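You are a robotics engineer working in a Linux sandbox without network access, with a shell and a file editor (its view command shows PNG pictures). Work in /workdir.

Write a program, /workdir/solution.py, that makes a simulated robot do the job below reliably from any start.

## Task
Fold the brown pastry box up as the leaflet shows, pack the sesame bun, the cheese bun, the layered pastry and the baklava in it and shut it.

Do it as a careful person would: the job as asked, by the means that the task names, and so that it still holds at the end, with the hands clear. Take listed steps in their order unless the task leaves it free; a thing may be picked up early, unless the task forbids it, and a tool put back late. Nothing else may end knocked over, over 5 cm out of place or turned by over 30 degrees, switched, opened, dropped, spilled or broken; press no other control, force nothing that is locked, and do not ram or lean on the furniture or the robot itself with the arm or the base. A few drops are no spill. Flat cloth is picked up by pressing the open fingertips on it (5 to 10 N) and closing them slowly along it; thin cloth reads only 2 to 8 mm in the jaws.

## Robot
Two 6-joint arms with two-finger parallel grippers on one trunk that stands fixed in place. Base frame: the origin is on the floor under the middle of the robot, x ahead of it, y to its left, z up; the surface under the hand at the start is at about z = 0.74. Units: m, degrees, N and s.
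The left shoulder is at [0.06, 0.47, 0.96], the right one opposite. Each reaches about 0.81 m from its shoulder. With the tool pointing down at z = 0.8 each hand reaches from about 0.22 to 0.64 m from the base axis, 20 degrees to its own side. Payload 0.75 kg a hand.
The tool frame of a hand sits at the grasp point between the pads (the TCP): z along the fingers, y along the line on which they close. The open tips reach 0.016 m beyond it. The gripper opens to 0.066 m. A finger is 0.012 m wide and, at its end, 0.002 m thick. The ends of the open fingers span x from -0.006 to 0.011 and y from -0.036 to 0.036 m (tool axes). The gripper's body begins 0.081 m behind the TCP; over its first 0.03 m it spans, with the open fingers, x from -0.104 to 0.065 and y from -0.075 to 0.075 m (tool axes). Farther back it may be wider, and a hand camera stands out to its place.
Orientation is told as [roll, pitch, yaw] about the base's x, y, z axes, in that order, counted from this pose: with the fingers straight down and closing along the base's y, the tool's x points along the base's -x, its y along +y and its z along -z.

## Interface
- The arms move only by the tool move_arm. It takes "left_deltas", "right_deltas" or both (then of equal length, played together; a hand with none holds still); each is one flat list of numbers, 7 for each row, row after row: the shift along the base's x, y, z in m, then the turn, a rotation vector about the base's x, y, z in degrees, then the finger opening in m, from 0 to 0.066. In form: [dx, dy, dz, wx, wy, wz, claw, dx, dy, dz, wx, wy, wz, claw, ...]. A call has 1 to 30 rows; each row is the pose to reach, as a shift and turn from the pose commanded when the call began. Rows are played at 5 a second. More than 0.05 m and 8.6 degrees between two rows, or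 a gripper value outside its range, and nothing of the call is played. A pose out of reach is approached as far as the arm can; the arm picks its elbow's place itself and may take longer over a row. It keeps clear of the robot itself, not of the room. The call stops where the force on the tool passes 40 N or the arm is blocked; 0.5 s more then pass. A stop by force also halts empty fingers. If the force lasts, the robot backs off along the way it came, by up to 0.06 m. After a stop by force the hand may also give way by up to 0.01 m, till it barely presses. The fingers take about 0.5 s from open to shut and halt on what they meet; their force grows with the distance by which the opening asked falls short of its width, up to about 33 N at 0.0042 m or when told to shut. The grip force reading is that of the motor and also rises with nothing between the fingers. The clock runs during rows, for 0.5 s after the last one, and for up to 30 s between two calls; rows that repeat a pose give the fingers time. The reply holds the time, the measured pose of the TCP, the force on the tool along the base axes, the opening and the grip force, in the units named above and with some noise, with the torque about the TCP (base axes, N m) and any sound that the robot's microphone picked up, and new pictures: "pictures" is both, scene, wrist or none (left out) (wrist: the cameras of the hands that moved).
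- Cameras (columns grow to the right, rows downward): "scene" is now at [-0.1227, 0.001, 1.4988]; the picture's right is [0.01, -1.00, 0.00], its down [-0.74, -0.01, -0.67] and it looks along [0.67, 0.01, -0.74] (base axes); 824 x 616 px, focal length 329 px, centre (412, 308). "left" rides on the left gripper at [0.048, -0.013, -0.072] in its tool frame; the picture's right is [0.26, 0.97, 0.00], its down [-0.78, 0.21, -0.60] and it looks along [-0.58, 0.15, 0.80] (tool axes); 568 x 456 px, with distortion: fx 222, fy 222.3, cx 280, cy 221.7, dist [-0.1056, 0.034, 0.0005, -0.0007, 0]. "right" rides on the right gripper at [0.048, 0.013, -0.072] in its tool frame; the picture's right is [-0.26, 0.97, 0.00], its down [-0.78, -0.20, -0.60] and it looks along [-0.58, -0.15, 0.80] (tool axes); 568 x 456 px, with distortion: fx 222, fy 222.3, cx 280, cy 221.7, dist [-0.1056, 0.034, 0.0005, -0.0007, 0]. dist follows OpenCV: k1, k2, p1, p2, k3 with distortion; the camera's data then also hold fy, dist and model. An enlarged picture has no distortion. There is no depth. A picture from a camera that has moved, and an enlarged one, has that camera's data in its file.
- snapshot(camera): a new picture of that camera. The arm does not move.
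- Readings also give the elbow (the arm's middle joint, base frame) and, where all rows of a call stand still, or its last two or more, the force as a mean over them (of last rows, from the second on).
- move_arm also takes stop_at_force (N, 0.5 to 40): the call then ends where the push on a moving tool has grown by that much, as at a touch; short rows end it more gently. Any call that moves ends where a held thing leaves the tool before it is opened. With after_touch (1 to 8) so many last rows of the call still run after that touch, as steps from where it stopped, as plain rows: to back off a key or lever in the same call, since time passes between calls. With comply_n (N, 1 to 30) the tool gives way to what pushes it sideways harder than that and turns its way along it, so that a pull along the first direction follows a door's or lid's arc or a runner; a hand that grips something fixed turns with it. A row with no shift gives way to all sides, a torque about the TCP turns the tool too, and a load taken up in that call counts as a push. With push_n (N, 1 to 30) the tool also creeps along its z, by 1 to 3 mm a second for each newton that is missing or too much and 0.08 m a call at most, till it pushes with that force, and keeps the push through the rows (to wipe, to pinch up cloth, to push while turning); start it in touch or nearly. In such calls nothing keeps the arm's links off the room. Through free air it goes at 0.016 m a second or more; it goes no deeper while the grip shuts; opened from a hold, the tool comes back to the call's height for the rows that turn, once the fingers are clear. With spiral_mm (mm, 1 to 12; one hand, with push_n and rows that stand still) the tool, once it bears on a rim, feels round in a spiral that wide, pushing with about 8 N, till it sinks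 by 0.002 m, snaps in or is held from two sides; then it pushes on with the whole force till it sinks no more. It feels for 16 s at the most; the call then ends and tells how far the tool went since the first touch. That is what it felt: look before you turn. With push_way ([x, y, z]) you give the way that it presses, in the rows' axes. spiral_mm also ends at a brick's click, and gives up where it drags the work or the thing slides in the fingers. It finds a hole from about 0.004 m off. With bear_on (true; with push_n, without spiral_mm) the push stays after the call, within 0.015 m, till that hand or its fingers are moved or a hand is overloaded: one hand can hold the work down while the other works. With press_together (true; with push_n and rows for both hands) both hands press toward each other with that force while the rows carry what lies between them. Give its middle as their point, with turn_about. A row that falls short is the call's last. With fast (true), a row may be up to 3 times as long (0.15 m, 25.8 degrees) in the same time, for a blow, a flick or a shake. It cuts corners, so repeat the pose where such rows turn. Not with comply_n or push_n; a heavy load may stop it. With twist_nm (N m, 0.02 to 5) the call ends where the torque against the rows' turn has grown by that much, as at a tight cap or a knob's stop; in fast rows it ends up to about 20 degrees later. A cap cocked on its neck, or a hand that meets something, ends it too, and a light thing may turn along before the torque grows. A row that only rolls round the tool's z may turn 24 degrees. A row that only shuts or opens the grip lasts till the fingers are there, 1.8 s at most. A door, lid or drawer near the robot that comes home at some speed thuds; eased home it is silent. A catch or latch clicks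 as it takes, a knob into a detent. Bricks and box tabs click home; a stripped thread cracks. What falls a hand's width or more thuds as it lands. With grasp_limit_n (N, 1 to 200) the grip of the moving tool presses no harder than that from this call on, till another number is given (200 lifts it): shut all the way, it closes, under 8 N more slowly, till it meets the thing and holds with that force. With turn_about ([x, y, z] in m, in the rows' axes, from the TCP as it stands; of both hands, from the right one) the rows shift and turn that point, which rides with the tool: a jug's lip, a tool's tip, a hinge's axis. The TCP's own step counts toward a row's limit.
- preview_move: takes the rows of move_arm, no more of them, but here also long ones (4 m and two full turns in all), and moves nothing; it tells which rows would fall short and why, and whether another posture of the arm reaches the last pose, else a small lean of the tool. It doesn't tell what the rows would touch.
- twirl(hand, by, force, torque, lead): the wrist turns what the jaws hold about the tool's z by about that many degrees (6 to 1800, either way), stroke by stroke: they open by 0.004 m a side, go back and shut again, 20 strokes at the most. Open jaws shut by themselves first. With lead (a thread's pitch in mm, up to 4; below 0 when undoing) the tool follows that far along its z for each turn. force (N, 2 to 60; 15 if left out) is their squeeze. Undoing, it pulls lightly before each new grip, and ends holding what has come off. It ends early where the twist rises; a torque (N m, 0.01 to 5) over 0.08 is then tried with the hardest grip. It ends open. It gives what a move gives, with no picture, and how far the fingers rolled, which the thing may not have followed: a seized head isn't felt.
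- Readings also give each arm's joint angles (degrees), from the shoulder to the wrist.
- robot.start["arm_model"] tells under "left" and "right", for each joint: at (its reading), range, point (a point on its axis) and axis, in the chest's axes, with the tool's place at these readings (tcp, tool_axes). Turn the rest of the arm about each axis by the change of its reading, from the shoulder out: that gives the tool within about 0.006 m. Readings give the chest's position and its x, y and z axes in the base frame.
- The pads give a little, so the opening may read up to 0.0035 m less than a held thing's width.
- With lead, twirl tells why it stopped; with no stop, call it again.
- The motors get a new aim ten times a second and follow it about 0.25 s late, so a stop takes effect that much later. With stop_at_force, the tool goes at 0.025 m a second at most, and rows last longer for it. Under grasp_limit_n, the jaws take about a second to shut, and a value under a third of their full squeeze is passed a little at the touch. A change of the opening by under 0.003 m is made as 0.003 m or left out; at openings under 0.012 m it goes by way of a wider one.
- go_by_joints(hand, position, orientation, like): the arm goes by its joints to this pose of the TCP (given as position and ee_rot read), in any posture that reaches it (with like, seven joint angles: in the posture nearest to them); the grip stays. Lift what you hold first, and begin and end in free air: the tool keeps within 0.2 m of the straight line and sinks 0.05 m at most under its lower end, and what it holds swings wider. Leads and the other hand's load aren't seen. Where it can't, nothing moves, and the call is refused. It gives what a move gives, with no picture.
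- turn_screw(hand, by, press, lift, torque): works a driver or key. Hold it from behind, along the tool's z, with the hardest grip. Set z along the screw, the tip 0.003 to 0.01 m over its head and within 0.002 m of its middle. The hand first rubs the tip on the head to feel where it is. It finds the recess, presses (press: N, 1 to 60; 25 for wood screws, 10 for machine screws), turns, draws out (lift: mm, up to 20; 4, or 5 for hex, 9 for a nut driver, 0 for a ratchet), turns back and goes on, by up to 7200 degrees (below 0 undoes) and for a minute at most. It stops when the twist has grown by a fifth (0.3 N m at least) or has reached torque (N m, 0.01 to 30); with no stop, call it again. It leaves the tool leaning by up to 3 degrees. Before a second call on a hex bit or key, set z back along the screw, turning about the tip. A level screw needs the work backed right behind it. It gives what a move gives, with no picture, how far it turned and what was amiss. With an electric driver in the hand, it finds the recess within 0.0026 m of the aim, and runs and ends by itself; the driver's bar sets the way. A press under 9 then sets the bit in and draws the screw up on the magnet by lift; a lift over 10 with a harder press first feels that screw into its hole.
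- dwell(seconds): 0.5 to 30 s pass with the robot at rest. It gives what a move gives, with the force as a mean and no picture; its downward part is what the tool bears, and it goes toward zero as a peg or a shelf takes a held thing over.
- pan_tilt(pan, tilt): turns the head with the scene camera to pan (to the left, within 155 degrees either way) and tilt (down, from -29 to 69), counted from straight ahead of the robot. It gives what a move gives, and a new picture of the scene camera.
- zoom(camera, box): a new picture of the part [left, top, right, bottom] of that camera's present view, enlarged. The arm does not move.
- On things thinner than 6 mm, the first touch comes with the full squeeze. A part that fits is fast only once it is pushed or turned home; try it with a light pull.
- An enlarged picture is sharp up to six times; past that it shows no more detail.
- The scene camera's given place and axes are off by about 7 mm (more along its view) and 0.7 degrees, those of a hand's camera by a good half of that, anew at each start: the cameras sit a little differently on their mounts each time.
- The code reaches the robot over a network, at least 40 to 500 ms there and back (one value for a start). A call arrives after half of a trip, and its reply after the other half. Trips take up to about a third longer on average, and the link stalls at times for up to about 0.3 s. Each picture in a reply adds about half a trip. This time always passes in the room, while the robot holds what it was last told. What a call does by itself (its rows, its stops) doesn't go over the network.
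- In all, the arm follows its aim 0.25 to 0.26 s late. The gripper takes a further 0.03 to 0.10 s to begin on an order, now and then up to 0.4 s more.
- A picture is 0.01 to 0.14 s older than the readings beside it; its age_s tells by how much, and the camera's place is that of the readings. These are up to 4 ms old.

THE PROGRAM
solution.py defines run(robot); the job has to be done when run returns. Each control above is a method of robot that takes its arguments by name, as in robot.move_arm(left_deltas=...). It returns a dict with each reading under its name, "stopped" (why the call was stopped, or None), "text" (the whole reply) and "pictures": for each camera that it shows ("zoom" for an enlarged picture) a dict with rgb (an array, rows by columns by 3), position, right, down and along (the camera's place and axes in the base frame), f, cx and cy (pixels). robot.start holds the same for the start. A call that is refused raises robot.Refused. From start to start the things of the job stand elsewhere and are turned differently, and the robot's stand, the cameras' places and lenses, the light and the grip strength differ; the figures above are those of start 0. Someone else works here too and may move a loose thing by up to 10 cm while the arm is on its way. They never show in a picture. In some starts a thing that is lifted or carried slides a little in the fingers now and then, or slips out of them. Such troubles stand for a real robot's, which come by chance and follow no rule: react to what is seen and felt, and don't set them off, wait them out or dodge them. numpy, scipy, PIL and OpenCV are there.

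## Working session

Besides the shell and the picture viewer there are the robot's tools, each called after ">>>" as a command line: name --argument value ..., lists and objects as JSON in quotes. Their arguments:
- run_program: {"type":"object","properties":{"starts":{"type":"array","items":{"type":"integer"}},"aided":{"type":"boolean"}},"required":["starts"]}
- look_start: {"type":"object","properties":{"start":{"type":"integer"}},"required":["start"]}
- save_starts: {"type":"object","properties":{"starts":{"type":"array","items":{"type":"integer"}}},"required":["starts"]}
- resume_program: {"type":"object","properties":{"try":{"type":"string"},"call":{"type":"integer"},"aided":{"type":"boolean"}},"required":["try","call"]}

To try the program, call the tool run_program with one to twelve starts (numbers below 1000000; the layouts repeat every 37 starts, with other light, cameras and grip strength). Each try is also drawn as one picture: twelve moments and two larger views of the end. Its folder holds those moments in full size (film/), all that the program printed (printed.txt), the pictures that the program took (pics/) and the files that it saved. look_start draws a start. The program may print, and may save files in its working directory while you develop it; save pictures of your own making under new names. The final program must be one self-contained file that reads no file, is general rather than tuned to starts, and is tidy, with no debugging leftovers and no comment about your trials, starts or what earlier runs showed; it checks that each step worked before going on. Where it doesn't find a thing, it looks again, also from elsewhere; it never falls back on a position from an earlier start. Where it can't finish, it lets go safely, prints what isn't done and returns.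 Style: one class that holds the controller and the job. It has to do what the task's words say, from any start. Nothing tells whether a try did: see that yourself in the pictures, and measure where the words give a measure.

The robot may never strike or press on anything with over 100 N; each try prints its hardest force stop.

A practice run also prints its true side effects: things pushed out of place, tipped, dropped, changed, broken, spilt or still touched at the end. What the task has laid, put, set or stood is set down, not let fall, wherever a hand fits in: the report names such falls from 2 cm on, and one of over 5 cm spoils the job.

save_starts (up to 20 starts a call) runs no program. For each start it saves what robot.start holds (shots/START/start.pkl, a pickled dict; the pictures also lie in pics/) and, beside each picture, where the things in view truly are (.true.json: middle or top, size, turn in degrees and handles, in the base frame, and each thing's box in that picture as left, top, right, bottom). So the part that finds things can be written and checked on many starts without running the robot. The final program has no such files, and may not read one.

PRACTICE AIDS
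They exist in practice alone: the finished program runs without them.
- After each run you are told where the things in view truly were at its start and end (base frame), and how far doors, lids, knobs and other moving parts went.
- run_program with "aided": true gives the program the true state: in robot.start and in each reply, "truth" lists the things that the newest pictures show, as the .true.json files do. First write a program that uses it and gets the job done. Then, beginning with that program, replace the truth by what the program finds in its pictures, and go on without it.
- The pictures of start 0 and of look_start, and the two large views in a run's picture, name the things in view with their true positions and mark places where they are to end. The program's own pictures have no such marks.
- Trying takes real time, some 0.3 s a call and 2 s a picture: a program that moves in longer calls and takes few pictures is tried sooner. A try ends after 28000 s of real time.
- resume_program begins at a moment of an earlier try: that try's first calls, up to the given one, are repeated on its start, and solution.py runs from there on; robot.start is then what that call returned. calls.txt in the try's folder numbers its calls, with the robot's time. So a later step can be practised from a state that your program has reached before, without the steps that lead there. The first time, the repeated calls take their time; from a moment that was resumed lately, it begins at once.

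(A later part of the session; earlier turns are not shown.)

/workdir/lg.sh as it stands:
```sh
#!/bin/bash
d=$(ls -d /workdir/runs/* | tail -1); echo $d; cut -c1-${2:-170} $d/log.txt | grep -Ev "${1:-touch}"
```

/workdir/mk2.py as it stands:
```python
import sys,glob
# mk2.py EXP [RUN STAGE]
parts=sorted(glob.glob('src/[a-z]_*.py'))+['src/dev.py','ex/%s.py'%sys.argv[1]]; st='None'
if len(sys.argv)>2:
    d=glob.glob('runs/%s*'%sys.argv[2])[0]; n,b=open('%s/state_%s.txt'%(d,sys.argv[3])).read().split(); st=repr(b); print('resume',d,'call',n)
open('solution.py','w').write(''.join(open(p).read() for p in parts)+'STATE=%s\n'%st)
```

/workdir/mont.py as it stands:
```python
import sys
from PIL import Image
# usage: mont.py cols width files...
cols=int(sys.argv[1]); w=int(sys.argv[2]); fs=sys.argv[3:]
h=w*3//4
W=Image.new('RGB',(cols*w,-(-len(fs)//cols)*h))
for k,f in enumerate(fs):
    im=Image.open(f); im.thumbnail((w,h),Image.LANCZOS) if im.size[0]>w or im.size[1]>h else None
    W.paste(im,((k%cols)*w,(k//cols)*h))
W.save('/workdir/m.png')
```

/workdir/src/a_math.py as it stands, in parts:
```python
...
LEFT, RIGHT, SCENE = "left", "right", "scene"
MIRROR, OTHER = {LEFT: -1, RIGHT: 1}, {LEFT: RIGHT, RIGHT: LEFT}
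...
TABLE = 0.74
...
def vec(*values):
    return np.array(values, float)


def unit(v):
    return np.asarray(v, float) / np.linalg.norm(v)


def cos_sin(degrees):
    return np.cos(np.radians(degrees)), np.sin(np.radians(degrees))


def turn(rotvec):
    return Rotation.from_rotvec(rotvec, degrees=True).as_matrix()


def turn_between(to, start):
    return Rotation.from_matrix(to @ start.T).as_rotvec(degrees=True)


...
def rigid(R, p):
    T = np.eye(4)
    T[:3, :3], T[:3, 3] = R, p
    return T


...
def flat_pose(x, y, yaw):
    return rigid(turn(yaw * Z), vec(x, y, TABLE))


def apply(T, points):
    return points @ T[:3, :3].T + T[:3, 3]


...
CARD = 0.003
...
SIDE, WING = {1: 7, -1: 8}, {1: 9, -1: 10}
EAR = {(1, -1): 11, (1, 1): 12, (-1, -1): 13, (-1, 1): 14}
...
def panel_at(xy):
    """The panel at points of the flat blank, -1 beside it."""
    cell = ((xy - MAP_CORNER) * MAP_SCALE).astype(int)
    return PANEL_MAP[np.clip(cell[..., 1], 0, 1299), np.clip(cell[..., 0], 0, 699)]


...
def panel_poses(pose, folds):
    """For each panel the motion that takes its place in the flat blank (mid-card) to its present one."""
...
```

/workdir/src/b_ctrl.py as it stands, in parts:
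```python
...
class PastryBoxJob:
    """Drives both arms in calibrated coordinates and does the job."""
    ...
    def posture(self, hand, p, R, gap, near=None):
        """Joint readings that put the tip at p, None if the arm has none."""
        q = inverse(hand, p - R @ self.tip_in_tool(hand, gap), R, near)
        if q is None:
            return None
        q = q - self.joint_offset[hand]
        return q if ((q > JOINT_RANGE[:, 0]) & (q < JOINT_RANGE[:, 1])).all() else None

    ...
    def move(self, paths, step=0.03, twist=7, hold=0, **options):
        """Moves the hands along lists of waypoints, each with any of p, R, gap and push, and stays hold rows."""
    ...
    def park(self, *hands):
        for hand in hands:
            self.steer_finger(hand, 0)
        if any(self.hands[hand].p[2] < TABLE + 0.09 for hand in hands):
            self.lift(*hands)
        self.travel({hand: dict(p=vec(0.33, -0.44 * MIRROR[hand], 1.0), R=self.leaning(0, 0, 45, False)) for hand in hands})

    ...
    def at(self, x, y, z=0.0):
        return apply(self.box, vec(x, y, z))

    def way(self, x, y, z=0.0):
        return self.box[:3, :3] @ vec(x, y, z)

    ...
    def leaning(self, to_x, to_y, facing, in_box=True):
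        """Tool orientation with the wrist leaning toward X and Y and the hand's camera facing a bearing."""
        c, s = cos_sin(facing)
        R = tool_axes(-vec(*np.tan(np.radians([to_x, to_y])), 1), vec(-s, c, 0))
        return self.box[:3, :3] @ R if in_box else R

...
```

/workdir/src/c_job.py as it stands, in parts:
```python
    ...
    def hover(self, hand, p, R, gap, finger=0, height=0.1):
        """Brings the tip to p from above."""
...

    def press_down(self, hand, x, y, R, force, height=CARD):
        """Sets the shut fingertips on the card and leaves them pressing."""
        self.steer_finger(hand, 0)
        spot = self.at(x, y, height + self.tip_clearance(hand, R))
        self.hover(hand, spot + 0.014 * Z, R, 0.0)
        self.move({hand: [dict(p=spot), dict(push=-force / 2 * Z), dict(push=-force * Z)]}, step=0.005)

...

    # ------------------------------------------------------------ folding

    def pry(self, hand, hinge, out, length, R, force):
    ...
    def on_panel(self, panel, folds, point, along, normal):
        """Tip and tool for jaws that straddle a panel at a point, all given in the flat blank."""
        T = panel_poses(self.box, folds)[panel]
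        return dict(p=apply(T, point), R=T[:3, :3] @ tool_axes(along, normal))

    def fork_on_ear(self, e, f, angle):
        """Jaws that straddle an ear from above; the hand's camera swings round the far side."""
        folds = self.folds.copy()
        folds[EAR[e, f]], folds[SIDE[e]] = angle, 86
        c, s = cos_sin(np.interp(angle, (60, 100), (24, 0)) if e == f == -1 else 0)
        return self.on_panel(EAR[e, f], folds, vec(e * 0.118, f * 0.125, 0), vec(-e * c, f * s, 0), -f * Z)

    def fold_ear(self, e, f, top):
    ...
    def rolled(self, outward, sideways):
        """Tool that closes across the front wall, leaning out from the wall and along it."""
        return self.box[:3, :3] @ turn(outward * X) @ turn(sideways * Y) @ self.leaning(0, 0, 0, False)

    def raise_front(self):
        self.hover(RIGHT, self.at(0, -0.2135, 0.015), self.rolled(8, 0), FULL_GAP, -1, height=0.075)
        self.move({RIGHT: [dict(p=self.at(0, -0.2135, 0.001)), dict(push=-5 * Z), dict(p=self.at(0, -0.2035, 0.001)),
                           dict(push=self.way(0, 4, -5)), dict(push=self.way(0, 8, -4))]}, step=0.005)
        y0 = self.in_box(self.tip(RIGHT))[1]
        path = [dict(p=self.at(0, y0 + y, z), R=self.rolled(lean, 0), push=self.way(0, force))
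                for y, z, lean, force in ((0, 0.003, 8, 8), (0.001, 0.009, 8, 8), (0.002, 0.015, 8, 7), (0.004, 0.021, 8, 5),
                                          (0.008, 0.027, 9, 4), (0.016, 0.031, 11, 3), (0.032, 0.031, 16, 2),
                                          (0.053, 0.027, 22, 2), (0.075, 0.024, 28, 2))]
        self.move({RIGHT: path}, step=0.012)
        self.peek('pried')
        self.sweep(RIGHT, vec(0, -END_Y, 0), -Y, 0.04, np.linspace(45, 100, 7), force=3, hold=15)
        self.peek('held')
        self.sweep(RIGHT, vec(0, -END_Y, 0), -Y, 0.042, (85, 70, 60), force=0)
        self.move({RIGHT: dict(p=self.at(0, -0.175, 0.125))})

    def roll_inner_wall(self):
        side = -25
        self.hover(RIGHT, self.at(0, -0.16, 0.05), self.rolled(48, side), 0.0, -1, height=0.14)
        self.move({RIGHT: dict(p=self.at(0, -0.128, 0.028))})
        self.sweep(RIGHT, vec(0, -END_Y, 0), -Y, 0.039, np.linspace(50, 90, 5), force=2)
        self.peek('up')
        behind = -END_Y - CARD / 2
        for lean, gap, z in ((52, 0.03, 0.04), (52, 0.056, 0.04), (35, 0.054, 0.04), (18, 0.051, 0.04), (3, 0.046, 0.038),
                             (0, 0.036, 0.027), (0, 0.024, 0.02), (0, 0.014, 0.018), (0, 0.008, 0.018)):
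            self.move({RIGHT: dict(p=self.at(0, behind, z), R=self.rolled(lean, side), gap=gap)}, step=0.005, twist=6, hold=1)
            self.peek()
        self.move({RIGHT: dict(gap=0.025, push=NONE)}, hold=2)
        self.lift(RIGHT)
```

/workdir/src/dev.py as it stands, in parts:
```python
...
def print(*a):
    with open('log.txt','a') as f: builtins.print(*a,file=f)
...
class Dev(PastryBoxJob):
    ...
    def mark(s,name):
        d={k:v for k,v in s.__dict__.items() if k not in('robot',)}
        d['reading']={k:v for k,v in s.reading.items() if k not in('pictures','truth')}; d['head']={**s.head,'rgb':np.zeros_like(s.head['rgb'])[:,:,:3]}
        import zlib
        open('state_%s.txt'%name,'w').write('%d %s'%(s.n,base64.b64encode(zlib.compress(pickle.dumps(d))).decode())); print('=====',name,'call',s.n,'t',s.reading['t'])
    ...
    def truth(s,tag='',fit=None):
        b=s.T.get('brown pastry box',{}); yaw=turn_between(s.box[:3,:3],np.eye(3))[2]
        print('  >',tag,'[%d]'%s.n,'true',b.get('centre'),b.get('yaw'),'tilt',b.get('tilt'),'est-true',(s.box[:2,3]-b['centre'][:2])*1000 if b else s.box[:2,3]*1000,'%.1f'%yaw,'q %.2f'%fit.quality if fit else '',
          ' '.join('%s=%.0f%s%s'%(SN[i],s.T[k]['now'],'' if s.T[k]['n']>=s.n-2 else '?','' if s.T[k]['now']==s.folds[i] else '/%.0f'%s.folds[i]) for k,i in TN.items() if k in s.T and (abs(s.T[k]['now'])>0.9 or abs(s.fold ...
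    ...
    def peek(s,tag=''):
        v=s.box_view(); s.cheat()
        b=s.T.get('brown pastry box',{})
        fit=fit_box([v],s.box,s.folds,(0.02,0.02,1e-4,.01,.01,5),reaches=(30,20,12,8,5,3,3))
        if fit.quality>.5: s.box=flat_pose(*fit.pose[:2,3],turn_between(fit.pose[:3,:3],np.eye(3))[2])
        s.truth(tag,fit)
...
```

View /workdir/m.png

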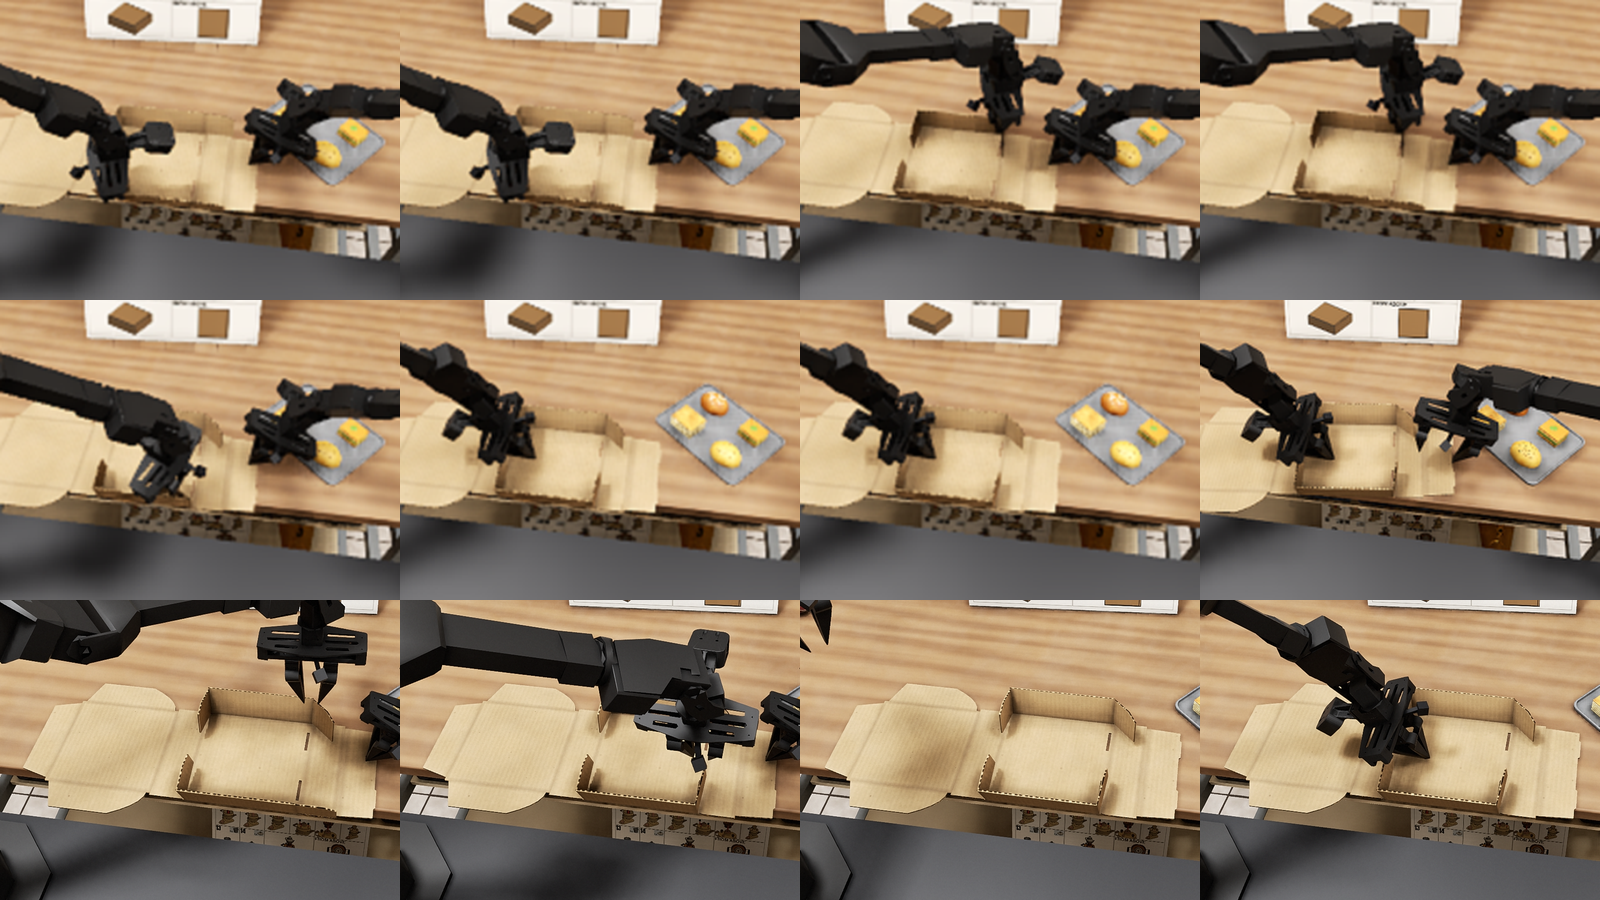

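```bash
cd /workdir && cat > hm.py <<'E'
# dev: offline hand model + clearance checks
import glob,numpy as np
from scipy.spatial import cKDTree
exec(''.join(open(p).read() for p in sorted(glob.glob('src/[a-z]_*.py'))))
np.set_printoptions(precision=1,suppress=True,linewidth=200)
def blk(x,y,z,h=0.006):
    g=np.stack(np.meshgrid(*[np.linspace(a,b,max(2,int((b-a)/h)+1)) for a,b in (x,y,z)],indexing='ij'),-1)
    m=np.ones(g.shape[:3],bool); m[1:-1,1:-1,1:-1]=False; return g[m]
BODY=np.vstack([blk((-.033,.033),(-.075,.075),(-.125,-.097)),blk((-.035,.035),(-.035,.035),(-.24,-.125)),blk((-.104,-.06),(-.023,.023),(-.16,-.105)),blk((-.06,-.03),(-.02,.02),(-.175,-.15)),blk((.04,.065),(-.022,.022),(-.11,-.088))])
def fingers(gap):
    out=[]
    for d in np.arange(0,.097,.004):
        w=min(.005+d*.3,.028); t=min(.002+d*.42,.024)
        for s in (1,-1):
            out+= [(x,s*(gap/2+y),-d) for x in np.linspace(-w,w,2+int(w/.003)) for y in (0,t)]
    return np.array(out)
def cloud(p,R,gap,finger=0,body=False):
    pts=BODY if body else np.vstack([BODY,fingers(gap)])
    return p+(pts-[0,finger*gap/2,0])@R.T
def dist(a,b): return cKDTree(a).query(b)[0].min()
def job(x=.36,y=.17,yaw=0):
    b=PastryBoxJob.__new__(PastryBoxJob); b.box=flat_pose(x,y,yaw); b.folds=np.zeros(15); b.joint_offset={h:np.zeros(6) for h in MIRROR}
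    b.hands={h:SimpleNamespace(finger=0) for h in MIRROR}; return b
def card(b,folds=None,only=None):
    P=panel_poses(b.box,b.folds if folds is None else folds); g=np.stack(np.meshgrid(np.arange(-.14,.14,.003),np.arange(-.21,.37,.003)),-1).reshape(-1,2); l=panel_at(g)
    return np.vstack([apply(P[i],np.c_[g[l==i],np.zeros((l==i).sum())]) for i in (only or range(15))])
def qq(b,h,p,R,gap=0):
    q=b.posture(h,p,R,gap); return None if q is None else np.round(np.degrees(q)).astype(int)
E
cat > t8.py <<'E'
from hm import *
b=job()
for hx,hy,lx,ly,fc in ((0,-.178,-5,-45,0),(.03,-.185,0,-30,0),(0,-.19,0,-30,0),(-.03,-.19,0,-30,0),(0,-.19,-15,-30,0),(0,-.19,0,-40,45),(0,-.19,0,-40,-45),(0,-.19,0,-30,-90),(0,-.19,0,-35,-60)):
    H=cloud(b.at(hx,hy,.004),b.leaning(lx,ly,fc),0); r=[]
    for e,f,top in ((1,1,160),(-1,1,160),(1,-1,154),(-1,-1,154)):
        d=[(dist(H,cloud(**b.fork_on_ear(e,f,a),gap=.005)),a) for a in np.linspace(15,top,12)]
        r.append('%3.0f@%3.0f'%(min(d)[0]*1e3,min(d)[1]))
    print(hx,hy,lx,ly,fc,r,'body low',round((cloud(b.at(hx,hy,.004),b.leaning(lx,ly,fc),0,body=True)[:,2].min()-TABLE)*1e3),'closing lean',round(np.degrees(np.arcsin(abs(b.leaning(lx,ly,fc)[2,1])))),qq(b,RIGHT,b.at(hx,hy,.004),b.leaning(lx,ly,fc)))
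E
python3 t8.py
```

```text
0 -0.178 -5 -45 0 ['188@147', '145@160', ' 25@ 28', ' 33@ 91'] body low 17 closing lean 45 [ 47  43 101  95  26 -41]
0.03 -0.185 0 -30 0 ['155@160', '133@147', '  1@ 66', ' 27@103'] body low 51 closing lean 30 [46 45 86 40 33 15]
0 -0.19 0 -30 0 ['166@160', '128@160', '  3@ 28', ' 15@ 91'] body low 51 closing lean 30 [49 42 93 44 29 13]
-0.03 -0.19 0 -30 0 ['174@147', '123@160', ' 23@ 40', '  8@ 78'] body low 51 closing lean 30 [51 40 98 47 25 11]
0 -0.19 -15 -30 0 ['173@147', '123@160', ' 24@ 40', ' 12@ 78'] body low 42 closing lean 28 [ 54  39 101  37  10  15]
0 -0.19 0 -40 45 ['173@160', '150@160', '  4@ 40', ' 37@ 91'] body low 30 closing lean 23 [ 46  42  99  74  28 -71]
0 -0.19 0 -40 -45 ['187@160', '155@160', ' 18@ 15', ' 43@ 91'] body low 22 closing lean 23 [46 42 99 75 28 32]
0 -0.19 0 -30 -90 ['173@147', '137@160', ' 16@ 28', ' 28@ 91'] body low 43 closing lean 0 [ 49  42  94  45  28 101]
0 -0.19 0 -35 -60 ['182@160', '148@160', ' 13@ 28', ' 39@ 91'] body low 30 closing lean 14 [47 42 97 60 27 60]
```

```bash
cd /workdir && cat > t8.py <<'E'
from hm import *
b=job()
def fork(e,f,angle,L):
    folds=b.folds.copy(); folds[EAR[e,f]],folds[SIDE[e]]=angle,86
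    c,s=cos_sin(np.interp(angle,*L))
    return b.on_panel(EAR[e,f],folds,vec(e*.118,f*.125,0),vec(-e*c,f*s,0),-f*Z)
for L in (((60,100),(24,0)),((40,90),(18,0))):
  print(L,[qq(b,LEFT,**fork(1,-1,a,L)) for a in (15,40,60,80,100)])
  C={e:[cKDTree(cloud(**fork(e,-1,a,L),gap=.005)) for a in np.linspace(15,154,12)] for e in (1,-1)}
  for ly,fc in ((-30,0),(-32,-45),(-30,-90)):
    for hx in (-.05,-.025,0,.025,.05):
        H=cloud(b.at(hx,-.19,.004),b.leaning(0,ly,fc),0)
        print(ly,fc,hx,[round(min(t.query(H)[0].min() for t in C[e])*1e3) for e in (1,-1)],end=' | ')
    print()
E
python3 t8.py
```

```text
((60, 100), (24, 0)) [array([ 39,  50,  67,  29,  59, 100]), array([39, 55, 57, 28, 73, 80]), array([39, 60, 47, 25, 85, 64]), array([43, 56, 53, 12, 82, 50]), array([46, 48, 68,  3, 67, 35])]
-30 0 -0.05 [41, 8] | -30 0 -0.025 [30, 11] | -30 0 0 [15, 15] | -30 0 0.025 [11, 30] | -30 0 0.05 [8, 41] | 
-32 -45 -0.05 [43, 23] | -32 -45 -0.025 [31, 27] | -32 -45 0 [20, 31] | -32 -45 0.025 [13, 45] | -32 -45 0.05 [13, 56] | 
-30 -90 -0.05 [55, 18] | -30 -90 -0.025 [42, 24] | -30 -90 0 [28, 28] | -30 -90 0.025 [24, 42] | -30 -90 0.05 [18, 55] | 
((40, 90), (18, 0)) [array([ 41,  51,  63,  21,  62, 107]), array([41, 55, 57, 22, 72, 84]), array([43, 55, 55, 13, 77, 70]), array([46, 51, 61,  6, 73, 54]), array([46, 48, 68,  3, 67, 35])]
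-30 0 -0.05 [41, 2] | -30 0 -0.025 [22, 5] | -30 0 0 [14, 14] | -30 0 0.025 [5, 22] | -30 0 0.05 [2, 31] | 
-32 -45 -0.05 [42, 15] | -32 -45 -0.025 [24, 19] | -32 -45 0 [17, 29] | -32 -45 0.025 [11, 38] | -32 -45 0.05 [7, 48] | 
-30 -90 -0.05 [52, 11] | -30 -90 -0.025 [37, 15] | -30 -90 0 [25, 25] | -30 -90 0.025 [15, 37] | -30 -90 0.05 [11, 46] | 
```

```bash
cd /workdir && sed -i 's/np.interp(angle, (60, 100), (24, 0)) if e == f == -1 else 0/np.interp(angle, (60, 100), (24, 0)) if f < 0 else 0/' src/c_job.py && cat > t8.py <<'E'
from hm import *
b=job(); b.folds[[7,8]]=75; b.folds[11:]=87
ears=card(b,only=[12,14,7,8]); behind=-.093
P=[(cloud(b.at(0,behind,z),b.rolled(l,-25),g,-1)) for l,g,z in ((52,.056,.04),(35,.054,.04),(18,.051,.04),(3,.046,.038),(0,.036,.027),(0,.008,.018))]+[cloud(b.at(0,-.086,.04),b.rolled(28,0),.066,-1)]
for y,l,fc in ((.04,25,90),(.05,10,90),(.06,10,90),(.06,15,90),(.05,10,0),(.06,15,0),(.06,10,45)):
    H=cloud(b.at(0,y,.004),b.leaning(0,l,fc),0)
    print(y,l,fc,'ears',round(dist(H,ears)*1e3),[round(dist(H,c)*1e3) for c in P],qq(b,LEFT,b.at(0,y,.004),b.leaning(0,l,fc)))
b.hands[RIGHT].finger=-1
print([qq(b,RIGHT,b.at(0,behind,z),b.rolled(l,-25),g) for l,g,z in ((52,.056,.04),(35,.054,.04),(18,.051,.04),(3,.046,.038),(0,.036,.027),(0,.008,.018))])
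E
python3 t8.py
```

```text
0.04 25 90 ears 15 [79, 69, 55, 28, 22, 32, 48] [ 29  28 122  53  27  71]
0.05 10 90 ears 19 [60, 51, 37, 16, 5, 17, 30] [ 35  27 117  16  31 111]
0.06 10 90 ears 15 [69, 61, 47, 21, 15, 27, 40] [ 34  27 118  17  30 110]
0.06 15 90 ears 14 [79, 70, 56, 28, 24, 35, 49] [ 31  26 121  28  28  97]
0.05 10 0 ears 19 [56, 44, 28, 2, 0, 7, 23] [ 35  28 116  16  31  22]
0.06 15 0 ears 18 [76, 64, 46, 17, 13, 27, 43] [ 31  27 120  28  29   8]
0.06 10 45 ears 20 [71, 64, 49, 22, 18, 30, 35] [ 34  27 118  16  31  65]
[array([  63,   44,   92, -166,   12, -120]), array([ 65,  46,  79, -34,  17, 103]), array([ 67,  53,  59, -24,  44,  86]), array([ 69,  68,  29, -23,  72,  75]), None, array([ 69,  66,  37, -25,  69,  77])]
```

```bash
cd /workdir && python3 - <<'E'
p='src/c_job.py'; s=open(p).read()
s=s.replace('''    def press_down(self, hand, x, y, R, force, height=CARD):
        """Sets the shut fingertips on the card and leaves them pressing."""''','''    def press_down(self, hand, x, y, R, force, gap=0.0, height=CARD):
        """Sets the fingertips on the card and leaves them pressing."""''').replace("self.hover(hand, spot + 0.014 * Z, R, 0.0)","self.hover(hand, spot + 0.014 * Z, R, gap)")
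s=s.replace('''    # ------------------------------------------------------------ folding
''','''    def slide(self, goal, force=10):
        """Slides the box to a pose under the two fingertips that press on it."""
        state, start = self.hands[LEFT], self.box
        shift, twist = goal[:3, 3] - start[:3, 3], turn_between(goal[:3, :3], start[:3, :3])
        count, path, last = 2 + int(max(np.linalg.norm(shift) / 0.02, abs(twist[2]) / 6)), [], state.p
        for share in np.linspace(0, 1.1, count + 1)[1:]:
            motion = rigid(turn(twist * share) @ start[:3, :3], start[:3, 3] + shift * share) @ np.linalg.inv(start)
            p = apply(motion, state.p)
            path.append(dict(p=p, R=motion[:3, :3] @ state.R, push=force * (0.45 * unit(p - last) - Z)))
            last = p
        self.move({LEFT: path + [dict(push=-force * Z)]})
        self.box = goal

    # ------------------------------------------------------------ folding
''')
s=s.replace('''dict(push=self.way(0, 4, -5)), dict(push=self.way(0, 8, -4))]}, step=0.005)''','''dict(push=self.way(0, 4, -5)), dict(push=self.way(0, 8, -4))],
                   LEFT: [{}, {}, {}, dict(push=holding - self.way(0, 2)), dict(push=holding - self.way(0, 4))]}, step=0.005)''')
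s=s.replace('''FULL_GAP, -1, height=0.075)
''','''FULL_GAP, -1, height=0.075)
        holding = self.hands[LEFT].push
''').replace('''        self.move({RIGHT: path}, step=0.012)
''','''        self.move({RIGHT: path, LEFT: [{}] * 4 + [dict(push=holding)]}, step=0.012)
''')
s=s.replace("        side = -25\n","").replace("self.rolled(48, side)","self.rolled(48, 0)").replace("self.rolled(lean, side)","self.rolled(lean, np.interp(lean, (0, 30), (-32, 0)))")
open(p,'w').write(s)
E
cat > ex/c5.py <<'E'
def experiment(b):
    b.quiet=True
    b.press_down(RIGHT,0.0,-0.19,b.leaning(0,-30,-90),16,0.05); b.peek()
    for e,f,top in ((1,1,160),(-1,1,160),(1,-1,156),(-1,-1,156)):
        b.fold_ear(e,f,top); b.peek('ear')
    b.park(LEFT,RIGHT); b.peek(); b.quiet=False
    b.press_down(LEFT,0,0.035,b.leaning(0,22,90),16,0.04); b.peek(); b.mark('front')
    for k in range(3):
        b.raise_front(); b.peek('raised')
        if b.folds[FRONT]>45: break
    b.slide(flat_pose(.35,.14,0),12); b.peek('slid')
    b.mark('roll')
    b.roll_inner_wall(); b.park(LEFT,RIGHT); b.peek('done'); b.mark('back')
E
python3 mk2.py c5 026 ears; cat > t8.py <<'E'
from hm import *
b=job(.35,.14); b.folds[[7,8]]=75; b.folds[11:]=87
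print(dist(card(b,only=[12,14,7,8]),cloud(b.at(0,.035,.004),b.leaning(0,22,90),.04)))
b.hands[RIGHT].finger=-1
print([qq(b,RIGHT,b.at(0,-.093,z),b.rolled(l,np.interp(l,(0,30),(-32,0))),g) for l,g,z in ((48,0,.04),(52,.056,.04),(35,.054,.04),(18,.051,.04),(3,.046,.038),(0,.036,.027),(0,.008,.018))])
E
python3 t8.py
```

```text
resume runs/026_start7 call 91
0.0050756964750566635
[array([ 51,  44,  91,  82,  28, -20]), array([ 51,  43,  90,  86,  30, -22]), array([55, 45, 77, 36, 34, 28]), array([63, 48, 67, -5, 43, 68]), array([ 70,  56,  55, -31,  60,  85]), array([ 72,  58,  54, -35,  61,  87]), array([ 71,  56,  60, -36,  58,  89])]
```

>>> resume_program --try "runs/026_start7" --call 91 --aided true

```text
start 7: the program ran to its end; ended at 411 s after 90 calls; force stops 0; side effects: none; picture: runs/034_start7/film.png
truly, at the start (base frame, m): brown pastry box middle [0.502, 0.209, 0.741], turned 5.0 degrees; sesame bun middle [0.556, -0.139, 0.759], turned 137.0 degrees; brown pastry box inside top [0.502, 0.211, 0.743], turned 5.0 degrees; cheese bun middle [0.425, -0.159, 0.759], turned 137.0 degrees; layered pastry middle [0.496, -0.083, 0.757], turned 137.0 degrees; baklava middle [0.484, -0.215, 0.756], turned 137.0 degrees; brown pastry box left front ear middle [0.401, 0.082, 0.741], turned to -0.0 degrees (shut 90.0, open 0.0); brown pastry box left side middle [0.39, 0.199, 0.741], turned to 0.0 degrees (shut 90.0, open 0.0); brown pastry box front wall middle [0.514, 0.092, 0.741], turned to -0.0 degrees (shut 90.0, open 0.0); brown pastry box wall top middle [0.517, 0.062, 0.741], turned to -0.0 degrees (shut 90.0, open 0.0); brown pastry box inner wall middle [0.519, 0.033, 0.741], turned to -0.0 degrees (shut 90.0,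 open 0.0); brown pastry box left back ear middle [0.379, 0.316, 0.741], turned to 0.0 degrees (shut 90.0, open 0.0); pastry pan middle [0.49, -0.149, 0.744], turned 137.0 degrees; brown pastry box back wall middle [0.491, 0.327, 0.741], turned to -0.0 degrees (shut 90.0, open 0.0); brown pastry box right front ear middle [0.626, 0.103, 0.741], turned to -0.0 degrees (shut 90.0, open 0.0); brown pastry box right side middle [0.615, 0.22, 0.741], turned to 0.0 degrees (shut 90.0, open 0.0)
truly, at the end (base frame, m): brown pastry box middle [0.359, 0.15, 0.741], turned 4.0 degrees; sesame bun middle [0.556, -0.139, 0.759], turned 137.0 degrees; brown pastry box inside top [0.359, 0.152, 0.743], turned 4.0 degrees; cheese bun middle [0.425, -0.159, 0.759], turned 137.0 degrees; layered pastry middle [0.496, -0.083, 0.757], turned 137.0 degrees; baklava middle [0.484, -0.215, 0.756], turned 137.0 degrees; brown pastry box lid flap middle [0.337, 0.489, 0.742], turned to 0.4 degrees (shut 90.0, open 0.0); brown pastry box lid middle [0.344, 0.381, 0.741], turned to -0.0 degrees (shut 90.0, open 0.0); brown pastry box left lid wing middle [0.241, 0.378, 0.742], turned to 0.1 degrees (shut 90.0, open 0.0); brown pastry box right lid wing middle [0.446, 0.391, 0.742], turned to 0.0 degrees (shut 90.0, open 0.0); brown pastry box left back ear middle [0.286, 0.236, 0.776], turned to 86.6 degrees (shut 90.0, open 0.0); brown pastry box right back ear middle [0.42, 0.244, 0.776], turned to 88.1 degrees (shut 90.0, open 0.0); brown pastry box back wall middle [0.351, 0.268, 0.741], turned to -0.0 degrees (shut 90.0, open 0.0); brown pastry box left side middle [0.264, 0.144, 0.767], turned to 71.4 degrees (shut 90.0, open 0.0); brown pastry box right side middle [0.454, 0.157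, 0.767], turned to 71.1 degrees (shut 90.0, open 0.0); pastry pan middle [0.49, -0.149, 0.744], turned 137.0 degrees
truly, parts that move: brown pastry box left front ear turns from 90 (shut) to 0 (open) degrees: -0 at the start, -0 to 150.6 on the way, 85.1 at the end; brown pastry box left side turns from 90 (shut) to 0 (open) degrees: 0 at the start, 0 to 80.1 on the way, 71.4 at the end; brown pastry box front wall turns from 90 (shut) to 0 (open) degrees: -0 at the start, -2.1 to 101.3 on the way, 73.4 at the end; brown pastry box wall top turns from 90 (shut) to 0 (open) degrees: -0 at the start, -0.5 to 31.7 on the way, 14.8 at the end; brown pastry box inner wall turns from 90 (shut) to 0 (open) degrees: -0 at the start, -0.4 to 44.5 on the way, 23.6 at the end; brown pastry box left back ear turns from 90 (shut) to 0 (open) degrees: 0 at the start, 0 to 158.3 on the way, 86.6 at the end; brown pastry box back wall turns from 90 (shut) to 0 (open) degrees: -0 at the start, -0.2 to 0.5 on the way, -0 at the end; brown pastry box right front ear turns from 90 (shut) to 0 (open) degrees: -0 at the start, -0 to 136.6 on the way, 83.2 at the end
```

```bash
cd /workdir && ./lg.sh '^shot|hover|press_down|drag|fork|raise_front.* l B' 190| sed 's/est-true.* q / q /'
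```

```text
/workdir/runs/034_start7
  >  [95] true [0.362, 0.175, 0.742] 1.0 tilt 0  q 0.88 S+=75 S-=74
  > ear [102] true [0.36, 0.176, 0.742] 2.0 tilt 0  q 0.87 S+=74 S-=74 E+b=90
  > ear [109] true [0.362, 0.177, 0.742] 1.0 tilt 0  q 0.87 S+=74? S-=74 E+b=90 E-b=91
  > ear [116] true [0.363, 0.177, 0.742] 1.0 tilt 0  q 0.88 S+=75 S-=74 E+f=49 E+b=90 E-b=91
  > ear [123] true [0.363, 0.177, 0.742] 1.0 tilt 0  q 0.92 S+=75 S-=75 E+f=49 E+b=89 E-f=85 E-b=91
  >  [126] true [0.363, 0.177, 0.742] 1.0 tilt 0  q 0.89 S+=75 S-=75 E+f=49 E+b=89 E-f=85 E-b=91
  >  [130] true [0.363, 0.176, 0.741] 1.0 tilt 0  q 0.86 S+=75 S-=75 E+f=49 E+b=88 E-f=85 E-b=87
===== front call 130 t 336.1
[133] raise_front:852 r B [   0.4 -203.7    2.3] err [ 0.4 -0.2  1.3] F [ -1.7 -14.   10. ] g 66.0 q [57 53 65  2 54 54]
[134] raise_front:860 r B [  -2.1 -123.9   26.2] err [-2.1  4.8  2.2] F [1.  1.1 1.1] g 66.0 q [57 52 65 20 40 42]
  > pried [135] true [0.366, 0.178, 0.741] 2.0 tilt 0  q 0.89 fw=1 S+=75 S-=75 E+f=49 E+b=88 E-f=85 E-b=87
[136] sweep:807 r B [ -5.1 -80.9  42.9] err [-5.1  5.2  1.8] F [-4.4 -6.8  0.7] g 66.0 q [60 60 45 15 51 50]
  > held [137] true [0.366, 0.178, 0.741] 2.0 tilt 0  q 0.86 fw=1 S+=75 S-=75 E+f=49 E+b=88 E-f=85 E-b=87
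[138] sweep:807 r B [   2.1 -112.8   37.9] err [2.1 1.  0.7] F [ 5.3  7.6 -2.1] g 66.0 q [57 54 58 18 45 44]
[139] raise_front:865 r B [   2.9 -174.7  126.6] err [2.9 0.3 1.6] F [ 3.5  6.2 -0.4] g 66.0 q [53 36 73 19 48 41]
  > raised [140] true [0.366, 0.178, 0.741] 2.0 tilt 0  q 0.88 fw=1 S+=75 S-=75 E+f=49 E+b=88 E-f=85 E-b=87
[143] raise_front:852 r B [  -1.4 -203.1    2.5] err [-1.4  0.4  1.5] F [ -4.8 -14.8   7. ] g 66.0 q [57 54 63  2 56 52]
[144] raise_front:860 r B [   3.2 -131.9   22.6] err [ 3.2 -3.8 -1.4] F [ 1.1 -3.   1.7] g 66.0 q [56 53 63 19 42 41]
  > pried [145] true [0.367, 0.178, 0.741] 2.0 tilt 0  q 0.81 fw=36 top=11 in=9 S+=62 S-=75 E+f=54 E+b=88 E-f=85 E-b=87
[146] sweep:807 r B [  3.  -89.2  43. ] err [ 3.  -3.2  1.8] F [ -4.7 -13.    2.8] g 66.0 q [59 60 45 15 52 49]
  > held [147] true [0.367, 0.178, 0.741] 2.0 tilt 0  q 0.87 fw=96 top=5 in=6 S+=60 S-=72 E+f=102 E+b=88 E-f=113 E-b=87
[148] sweep:807 r B [   1.  -113.5   38.9] err [1.  0.3 1.8] F [ 5.   7.9 -1.7] g 66.0 q [57 54 57 18 45 44]
[149] raise_front:865 r B [   0.  -173.4  128.1] err [0.  1.6 3.1] F [ 4.4  6.4 -0.4] g 66.0 q [54 36 73 19 49 40]
  > raised [150] true [0.367, 0.178, 0.741] 2.0 tilt 0  q 0.86 fw=50 top=5 in=6 S+=61 S-=72 E+f=66 E+b=88 E-f=85 E-b=87
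[151] slide:767 l B [-18.6  -3.2   6. ] err [6.4 2.3 1.1] F [-1.1  5.8 18. ] g 39.8 q [ 38  29 118  39  27  90]
  > slid [152] true [0.354, 0.141, 0.741] 1.0 tilt 0  q 0.83 fw=48 top=5 in=6 S+=61 S-=72 E+f=64 E+b=88 E-f=85 E-b=87
===== roll call 152 t 375.7
[156] roll_inner_wall:869 r B [  13.4 -136.7   35.5] err [13.4 -8.7  7.5] F [ -7.1 -20.5  14.3] g 0.0 q [ 47  42  99  85  29 -29]
[157] sweep:807 r B [ 13.3 -91.9  54.9] err [13.3  1.1 14.4] F [-0.1 -7.   7.3] g 0.0 q [ 51  43  90  77  27 -17]
  > up [158] true [0.359, 0.146, 0.741] 4.0 tilt 0  q 0.84 fw=87 top=12 in=19 S+=61 S-=72 E+f=91 E+b=88 E-f=89 E-b=87
[159] roll_inner_wall:875 r B [  2.4 -92.2  45.7] err [2.4 0.8 5.7] F [-3.7 -5.5  3.7] g 30.1 q [ 50  46  86  78  32 -20]
  >  [160] true [0.359, 0.147, 0.741] 4.0 tilt 0  q 0.87 fw=99 top=17 in=19 S+=62 S-=69 E+f=114 E+b=88 E-f=124 E-b=87
[161] roll_inner_wall:875 r B [ -0.  -89.9  46. ] err [-0.   3.1  6. ] F [-0.8 -1.2 -1.5] g 56.1 q [ 52  46  84  75  31 -16]
  >  [162] true [0.359, 0.147, 0.741] 4.0 tilt 0  q 0.86 fw=96 top=18 in=23 S+=64 S-=68 E+f=108 E+b=88 E-f=106 E-b=87
[163] roll_inner_wall:875 r B [  1.9 -87.8  50.3] err [ 1.9  5.2 10.3] F [-2.7 -6.7  3.2] g 53.4 q [55 47 71 32 36 27]
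  >  [164] true [0.359, 0.146, 0.741] 4.0 tilt 0  q 0.89 fw=98 top=23 in=32 S+=67 S-=68 E+f=116 E+b=88 E-f=116 E-b=87
[165] roll_inner_wall:875 r B [  1.9 -85.1  56.7] err [ 1.9  7.9 16.7] F [ -6.6 -13.3   9.1] g 49.7 q [63 50 62 -7 43 63]
  >  [166] true [0.359, 0.146, 0.741] 4.0 tilt 0  q 0.87 fw=100 top=27 in=38 S+=70 S-=69 E+f=126 E+b=88 E-f=127 E-b=87
[167] roll_inner_wall:875 r B [  1.9 -80.1  66.7] err [ 1.9 12.9 28.7] F [ -7.  -13.1  14.6] g 45.3 q [ 71  56  52 -34  56  82]
  >  [168] true [0.359, 0.146, 0.741] 4.0 tilt 0  q 0.91 fw=101 top=28 in=41 S+=69 S-=71 E+f=133 E+b=88 E-f=132 E-b=87
[169] roll_inner_wall:875 r B [  2.3 -70.7  67. ] err [ 2.3 22.3 40. ] F [-3.  -7.5 18.1] g 36.1 q [ 73  57  51 -40  57  85]
  >  [170] true [0.359, 0.146, 0.741] 4.0 tilt 0  q 0.87 fw=101 top=28 in=43 S+=70 S-=71 E+f=135 E+b=88 E-f=134 E-b=87
[171] roll_inner_wall:875 r B [  0.4 -65.4  66.9] err [ 0.4 27.6 46.9] F [ 3.1  9.7 11.4] g 24.4 q [ 73  56  54 -40  55  86]
  >  [172] true [0.359, 0.146, 0.741] 4.0 tilt 0  q 0.84 fw=100 top=29 in=44 S+=71 S-=71 E+f=134 E+b=88 E-f=133 E-b=87
[173] roll_inner_wall:875 r B [ -0.7 -63.7  66.6] err [-0.7 29.3 48.6] F [ 2.8  9.8 10.4] g 14.5 q [ 73  55  56 -41  53  86]
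  >  [174] true [0.359, 0.146, 0.741] 4.0 tilt 0  q 0.86 fw=100 top=30 in=44 S+=71 S-=72 E+f=134 E+b=88 E-f=133 E-b=87
[175] roll_inner_wall:875 r B [ -0.5 -61.5  67.2] err [-0.5 31.5 49.2] F [ 2.9  9.4 11.2] g 7.1 q [ 73  54  57 -41  52  87]
  >  [176] true [0.359, 0.146, 0.741] 4.0 tilt 0  q 0.85 fw=99 top=30 in=44 S+=71 S-=72 E+f=133 E+b=88 E-f=132 E-b=87
[177] roll_inner_wall:877 r B [  0.6 -73.1  65. ] err [ 0.7 19.9 47. ] F [-10.5 -17.3  26.1] g 23.9 q [ 73  56  54 -41  56  86]
  > done [181] true [0.359, 0.15, 0.741] 4.0 tilt 0  q 0.77 fw=73 top=15 in=24 S+=71 S-=71 E+f=83 E+b=88 E-f=85 E-b=87
===== back call 181 t 410.1
```

```bash
cd /workdir && cat > ex/c6.py <<'E'
def experiment(b):
    b.quiet=True
    b.press_down(RIGHT,0.0,-0.19,b.leaning(0,-30,-90),16,0.05); b.peek(); b.quiet=False
    e,f,top=1,-1,156
    grip=b.fork_on_ear(e,f,15)
    b.hover(LEFT, grip["p"] + 0.04 * Z, grip["R"], 0.055)
    b.move({LEFT: [grip, dict(gap=0.005)]}, step=0.015, hold=2,pictures='wrist'); b.truth()
    A=np.linspace(15,top,19)[1:]
    for k in range(0,18,3):
        r=b.move({LEFT:[b.fork_on_ear(e,f,a) for a in A[k:k+3]]},twist=8.2,pictures='wrist'); b.truth('%.0f'%A[k+2]); print(np.round(np.degrees(b.hands[LEFT].q)))
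    print(r['text'])
E
python3 mk2.py c6 026 ears
```

```text
resume runs/026_start7 call 91
```

>>> resume_program --try "runs/026_start7" --call 91 --aided true

```text
start 7: the program ran to its end; ended at 258 s after 13 calls; force stops 0; side effects: pastry box inner is still touched; pastry box right front ear is still touched; picture: runs/035_start7/film.png
truly, at the start (base frame, m): brown pastry box middle [0.502, 0.209, 0.741], turned 5.0 degrees; sesame bun middle [0.556, -0.139, 0.759], turned 137.0 degrees; brown pastry box inside top [0.502, 0.211, 0.743], turned 5.0 degrees; cheese bun middle [0.425, -0.159, 0.759], turned 137.0 degrees; layered pastry middle [0.496, -0.083, 0.757], turned 137.0 degrees; baklava middle [0.484, -0.215, 0.756], turned 137.0 degrees; brown pastry box left front ear middle [0.401, 0.082, 0.741], turned to -0.0 degrees (shut 90.0, open 0.0); brown pastry box left side middle [0.39, 0.199, 0.741], turned to 0.0 degrees (shut 90.0, open 0.0); brown pastry box front wall middle [0.514, 0.092, 0.741], turned to -0.0 degrees (shut 90.0, open 0.0); brown pastry box wall top middle [0.517, 0.062, 0.741], turned to -0.0 degrees (shut 90.0, open 0.0); brown pastry box inner wall middle [0.519, 0.033, 0.741], turned to -0.0 degrees (shut 90.0, open 0.0); brown pastry box left back ear middle [0.379, 0.316, 0.741], turned to 0.0 degrees (shut 90.0, open 0.0); pastry pan middle [0.49, -0.149, 0.744], turned 137.0 degrees; brown pastry box back wall middle [0.491, 0.327, 0.741], turned to -0.0 degrees (shut 90.0, open 0.0); brown pastry box right front ear middle [0.626, 0.103, 0.741], turned to -0.0 degrees (shut 90.0, open 0.0); brown pastry box right side middle [0.615, 0.22, 0.741], turned to 0.0 degrees (shut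 90.0, open 0.0)
truly, at the end (base frame, m): brown pastry box middle [0.361, 0.174, 0.742], turned 1.0 degrees; sesame bun middle [0.556, -0.139, 0.759], turned 137.0 degrees; brown pastry box inside top [0.361, 0.176, 0.744], turned 1.0 degrees; cheese bun middle [0.425, -0.159, 0.759], turned 137.0 degrees; layered pastry middle [0.496, -0.083, 0.757], turned 137.0 degrees; baklava middle [0.484, -0.215, 0.756], turned 137.0 degrees; brown pastry box right front ear middle [0.44, 0.112, 0.771], turned to 149.6 degrees (shut 90.0, open 0.0); brown pastry box inner wall middle [0.364, -0.004, 0.741], turned to 0.0 degrees (shut 90.0, open 0.0); brown pastry box wall top middle [0.364, 0.026, 0.741], turned to -0.0 degrees (shut 90.0, open 0.0); brown pastry box right side middle [0.453, 0.175, 0.768], turned to 77.9 degrees (shut 90.0, open 0.0); brown pastry box front wall middle [0.363, 0.056, 0.741], turned to 0.5 degrees (shut 90.0, open 0.0); brown pastry box left front ear middle [0.269, 0.055, 0.767], turned to -0.0 degrees (shut 90.0, open 0.0); brown pastry box right back ear middle [0.452, 0.293, 0.769], turned to 0.0 degrees (shut 90.0, open 0.0); pastry pan middle [0.49, -0.149, 0.744], turned 137.0 degrees; brown pastry box left side middle [0.268, 0.172, 0.768], turned to 74.2 degrees (shut 90.0, open 0.0); brown pastry box back wall middle [0.36, 0.292, 0.743], turned to -0.8 degrees (shut 90.0, open 0.0)
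truly, parts that move: brown pastry box left front ear turns from 90 (shut) to 0 (open) degrees: -0 at the start, -0 to -0 on the way, -0 at the end; brown pastry box left side turns from 90 (shut) to 0 (open) degrees: 0 at the start, 0 to 74.3 on the way, 74.2 at the end; brown pastry box front wall turns from 90 (shut) to 0 (open) degrees: -0 at the start, -1.2 to 0.5 on the way, 0.5 at the end; brown pastry box wall top turns from 90 (shut) to 0 (open) degrees: -0 at the start, -0 to 0.2 on the way, -0 at the end; brown pastry box inner wall turns from 90 (shut) to 0 (open) degrees: -0 at the start, -0 to 0.7 on the way, 0 at the end; brown pastry box left back ear turns from 90 (shut) to 0 (open) degrees: 0 at the start, 0 to 0 on the way, 0 at the end; brown pastry box back wall turns from 90 (shut) to 0 (open) degrees: -0 at the start, -0.8 to 0.3 on the way, -0.8 at the end; brown pastry box right front ear turns from 90 (shut) to 0 (open) degrees: -0 at the start, -0 to 149.6 on the way, 149.6 at the end
```

```bash
cd /workdir && ./lg.sh '^shot|press_down|drag|^truth' 190| sed 's/est-true.* q / q /' | head -50; python3 mont.py 4 400 $(ls -d runs/* | tail -1)/pics/*left.png
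```

```text
/workdir/runs/035_start7
  >  [95] true [0.361, 0.174, 0.742] 1.0 tilt 0  q 0.90 S+=75 S-=74
[97] hover:729 l B [  77.4 -124.5   72.6] err [-1.8 -0.8 -1. ] F [0.  0.5 0.9] g 55.2 q [ 40  47  66  23  64 106]
[98] experiment:953 l B [  77.  -124.8   31.5] err [-2.2 -1.  -2.1] F [-3.9  2.3  1.9] g 6.2 q [ 40  51  67  24  60 103]
  >  [98] true [0.361, 0.174, 0.742] 1.0 tilt 0 est-true [ 2.5 -1.7] 0.1  S+=84/75 S-=74 E+f=24/0
[99] experiment:956 l B [  67.7 -117.5   35.7] err [ 1.7 -0.5  1.1] F [-4.3  2.2  1.7] g 6.2 q [39 55 57 24 73 84]
  > 38 [99] true [0.361, 0.174, 0.742] 1.0 tilt 0 est-true [ 2.5 -1.7] 0.1  fw=-1/-0 S+=84/75 S-=74 E+f=39/0
[39. 56. 57. 23. 74. 84.]
[100] experiment:956 l B [  59.9 -105.    37.1] err [3.4 0.6 1.9] F [-5.4  4.9  1.7] g 6.2 q [40 60 47 19 86 66]
  > 62 [100] true [0.361, 0.174, 0.742] 1.0 tilt 0 est-true [ 2.5 -1.7] 0.1  fw=-1/-0 S+=83/75 S-=74 E+f=62/0
[40. 61. 47. 19. 87. 66.]
[101] experiment:956 l B [ 54.3 -91.7  37.4] err [ 2.  -0.4  1.9] F [ 6.4 -5.9 -1.8] g 6.0 q [45 54 56  5 79 49]
  > 86 [101] true [0.361, 0.174, 0.742] 1.0 tilt 0 est-true [ 2.5 -1.7] 0.1  S+=83/75 S-=74 E+f=83/0
[45. 54. 56.  5. 80. 49.]
[102] experiment:956 l B [ 54.9 -78.6  37.3] err [ 0.8 -2.2  1.9] F [ 4.8 -5.7 -1.9] g 6.0 q [46 47 69 -1 68 28]
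  > 109 [102] true [0.361, 0.174, 0.742] 1.0 tilt 0 est-true [ 2.5 -1.7] 0.1  S+=82/75 S-=74 E+f=102/0
[46. 47. 69. -1. 68. 28.]
[103] experiment:956 l B [ 62.5 -65.5  37.1] err [ 0.8 -1.9  2.3] F [ 3.8 -5.7 -2. ] g 6.0 q [45 46 70 -1 67  3]
  > 132 [103] true [0.361, 0.174, 0.742] 1.0 tilt 0 est-true [ 2.5 -1.7] 0.1  S+=78/75 S-=74 E+f=122/0
[45. 47. 70. -1. 67.  3.]
[104] experiment:956 l B [ 76.5 -52.7  35.4] err [2.7 2.2 1.4] F [-3.8  3.3  3.2] g 5.3 q [ 43  47  69  -1  68 -22]
  > 156 [104] true [0.361, 0.174, 0.742] 1.0 tilt 0 est-true [ 2.5 -1.7] 0.1  S+=78/75 S-=74/74 E+f=150/0
[ 43.  47.  69.  -2.  68. -22.]
t: 257.3
left_position: [0.4403, 0.1209, 0.7887]
left_ee_rot: [-0.3, 4.3, -65.5]
left_ft_force: [-3.8, 3.3, 3.2]
left_torque: [0.0, 0.11, 0.12]
left_grip_width: 0.0053
left_gripper_force: 1.9
left_joint angles: [43.1, 47.3, 0.0, 68.7, -1.5, 68.1, -21.8]
left_elbow: [0.251, 0.2921, 1.1199]
right_position: [0.3568, -0.0265, 0.7521]
right_ee_rot: [3.5, 28.3, -85.3]
right_ft_force: [-1.9, -5.3, 23.1]
right_torque: [0.05, 0.05, 0.02]
right_grip_width: 0.0501
right_gripper_force: 0.1
right_joint angles: [50.0, 42.2, 0.0, 93.6, 40.5, 26.6, 102.3]
right_elbow: [0.2181, -0.282, 1.1421]
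left joints allow a turn about the tool's z of: [150.0, -190.0]
chest position: [-0.0002, 0.0001, 0.96]
chest axes: [[1.0, 0.0, 0.0004], [0.0, 1.0, 0.0001], [-0.0004, -0.0001, 1.0]]
head pan, tilt: [7.9, 54.1]
```

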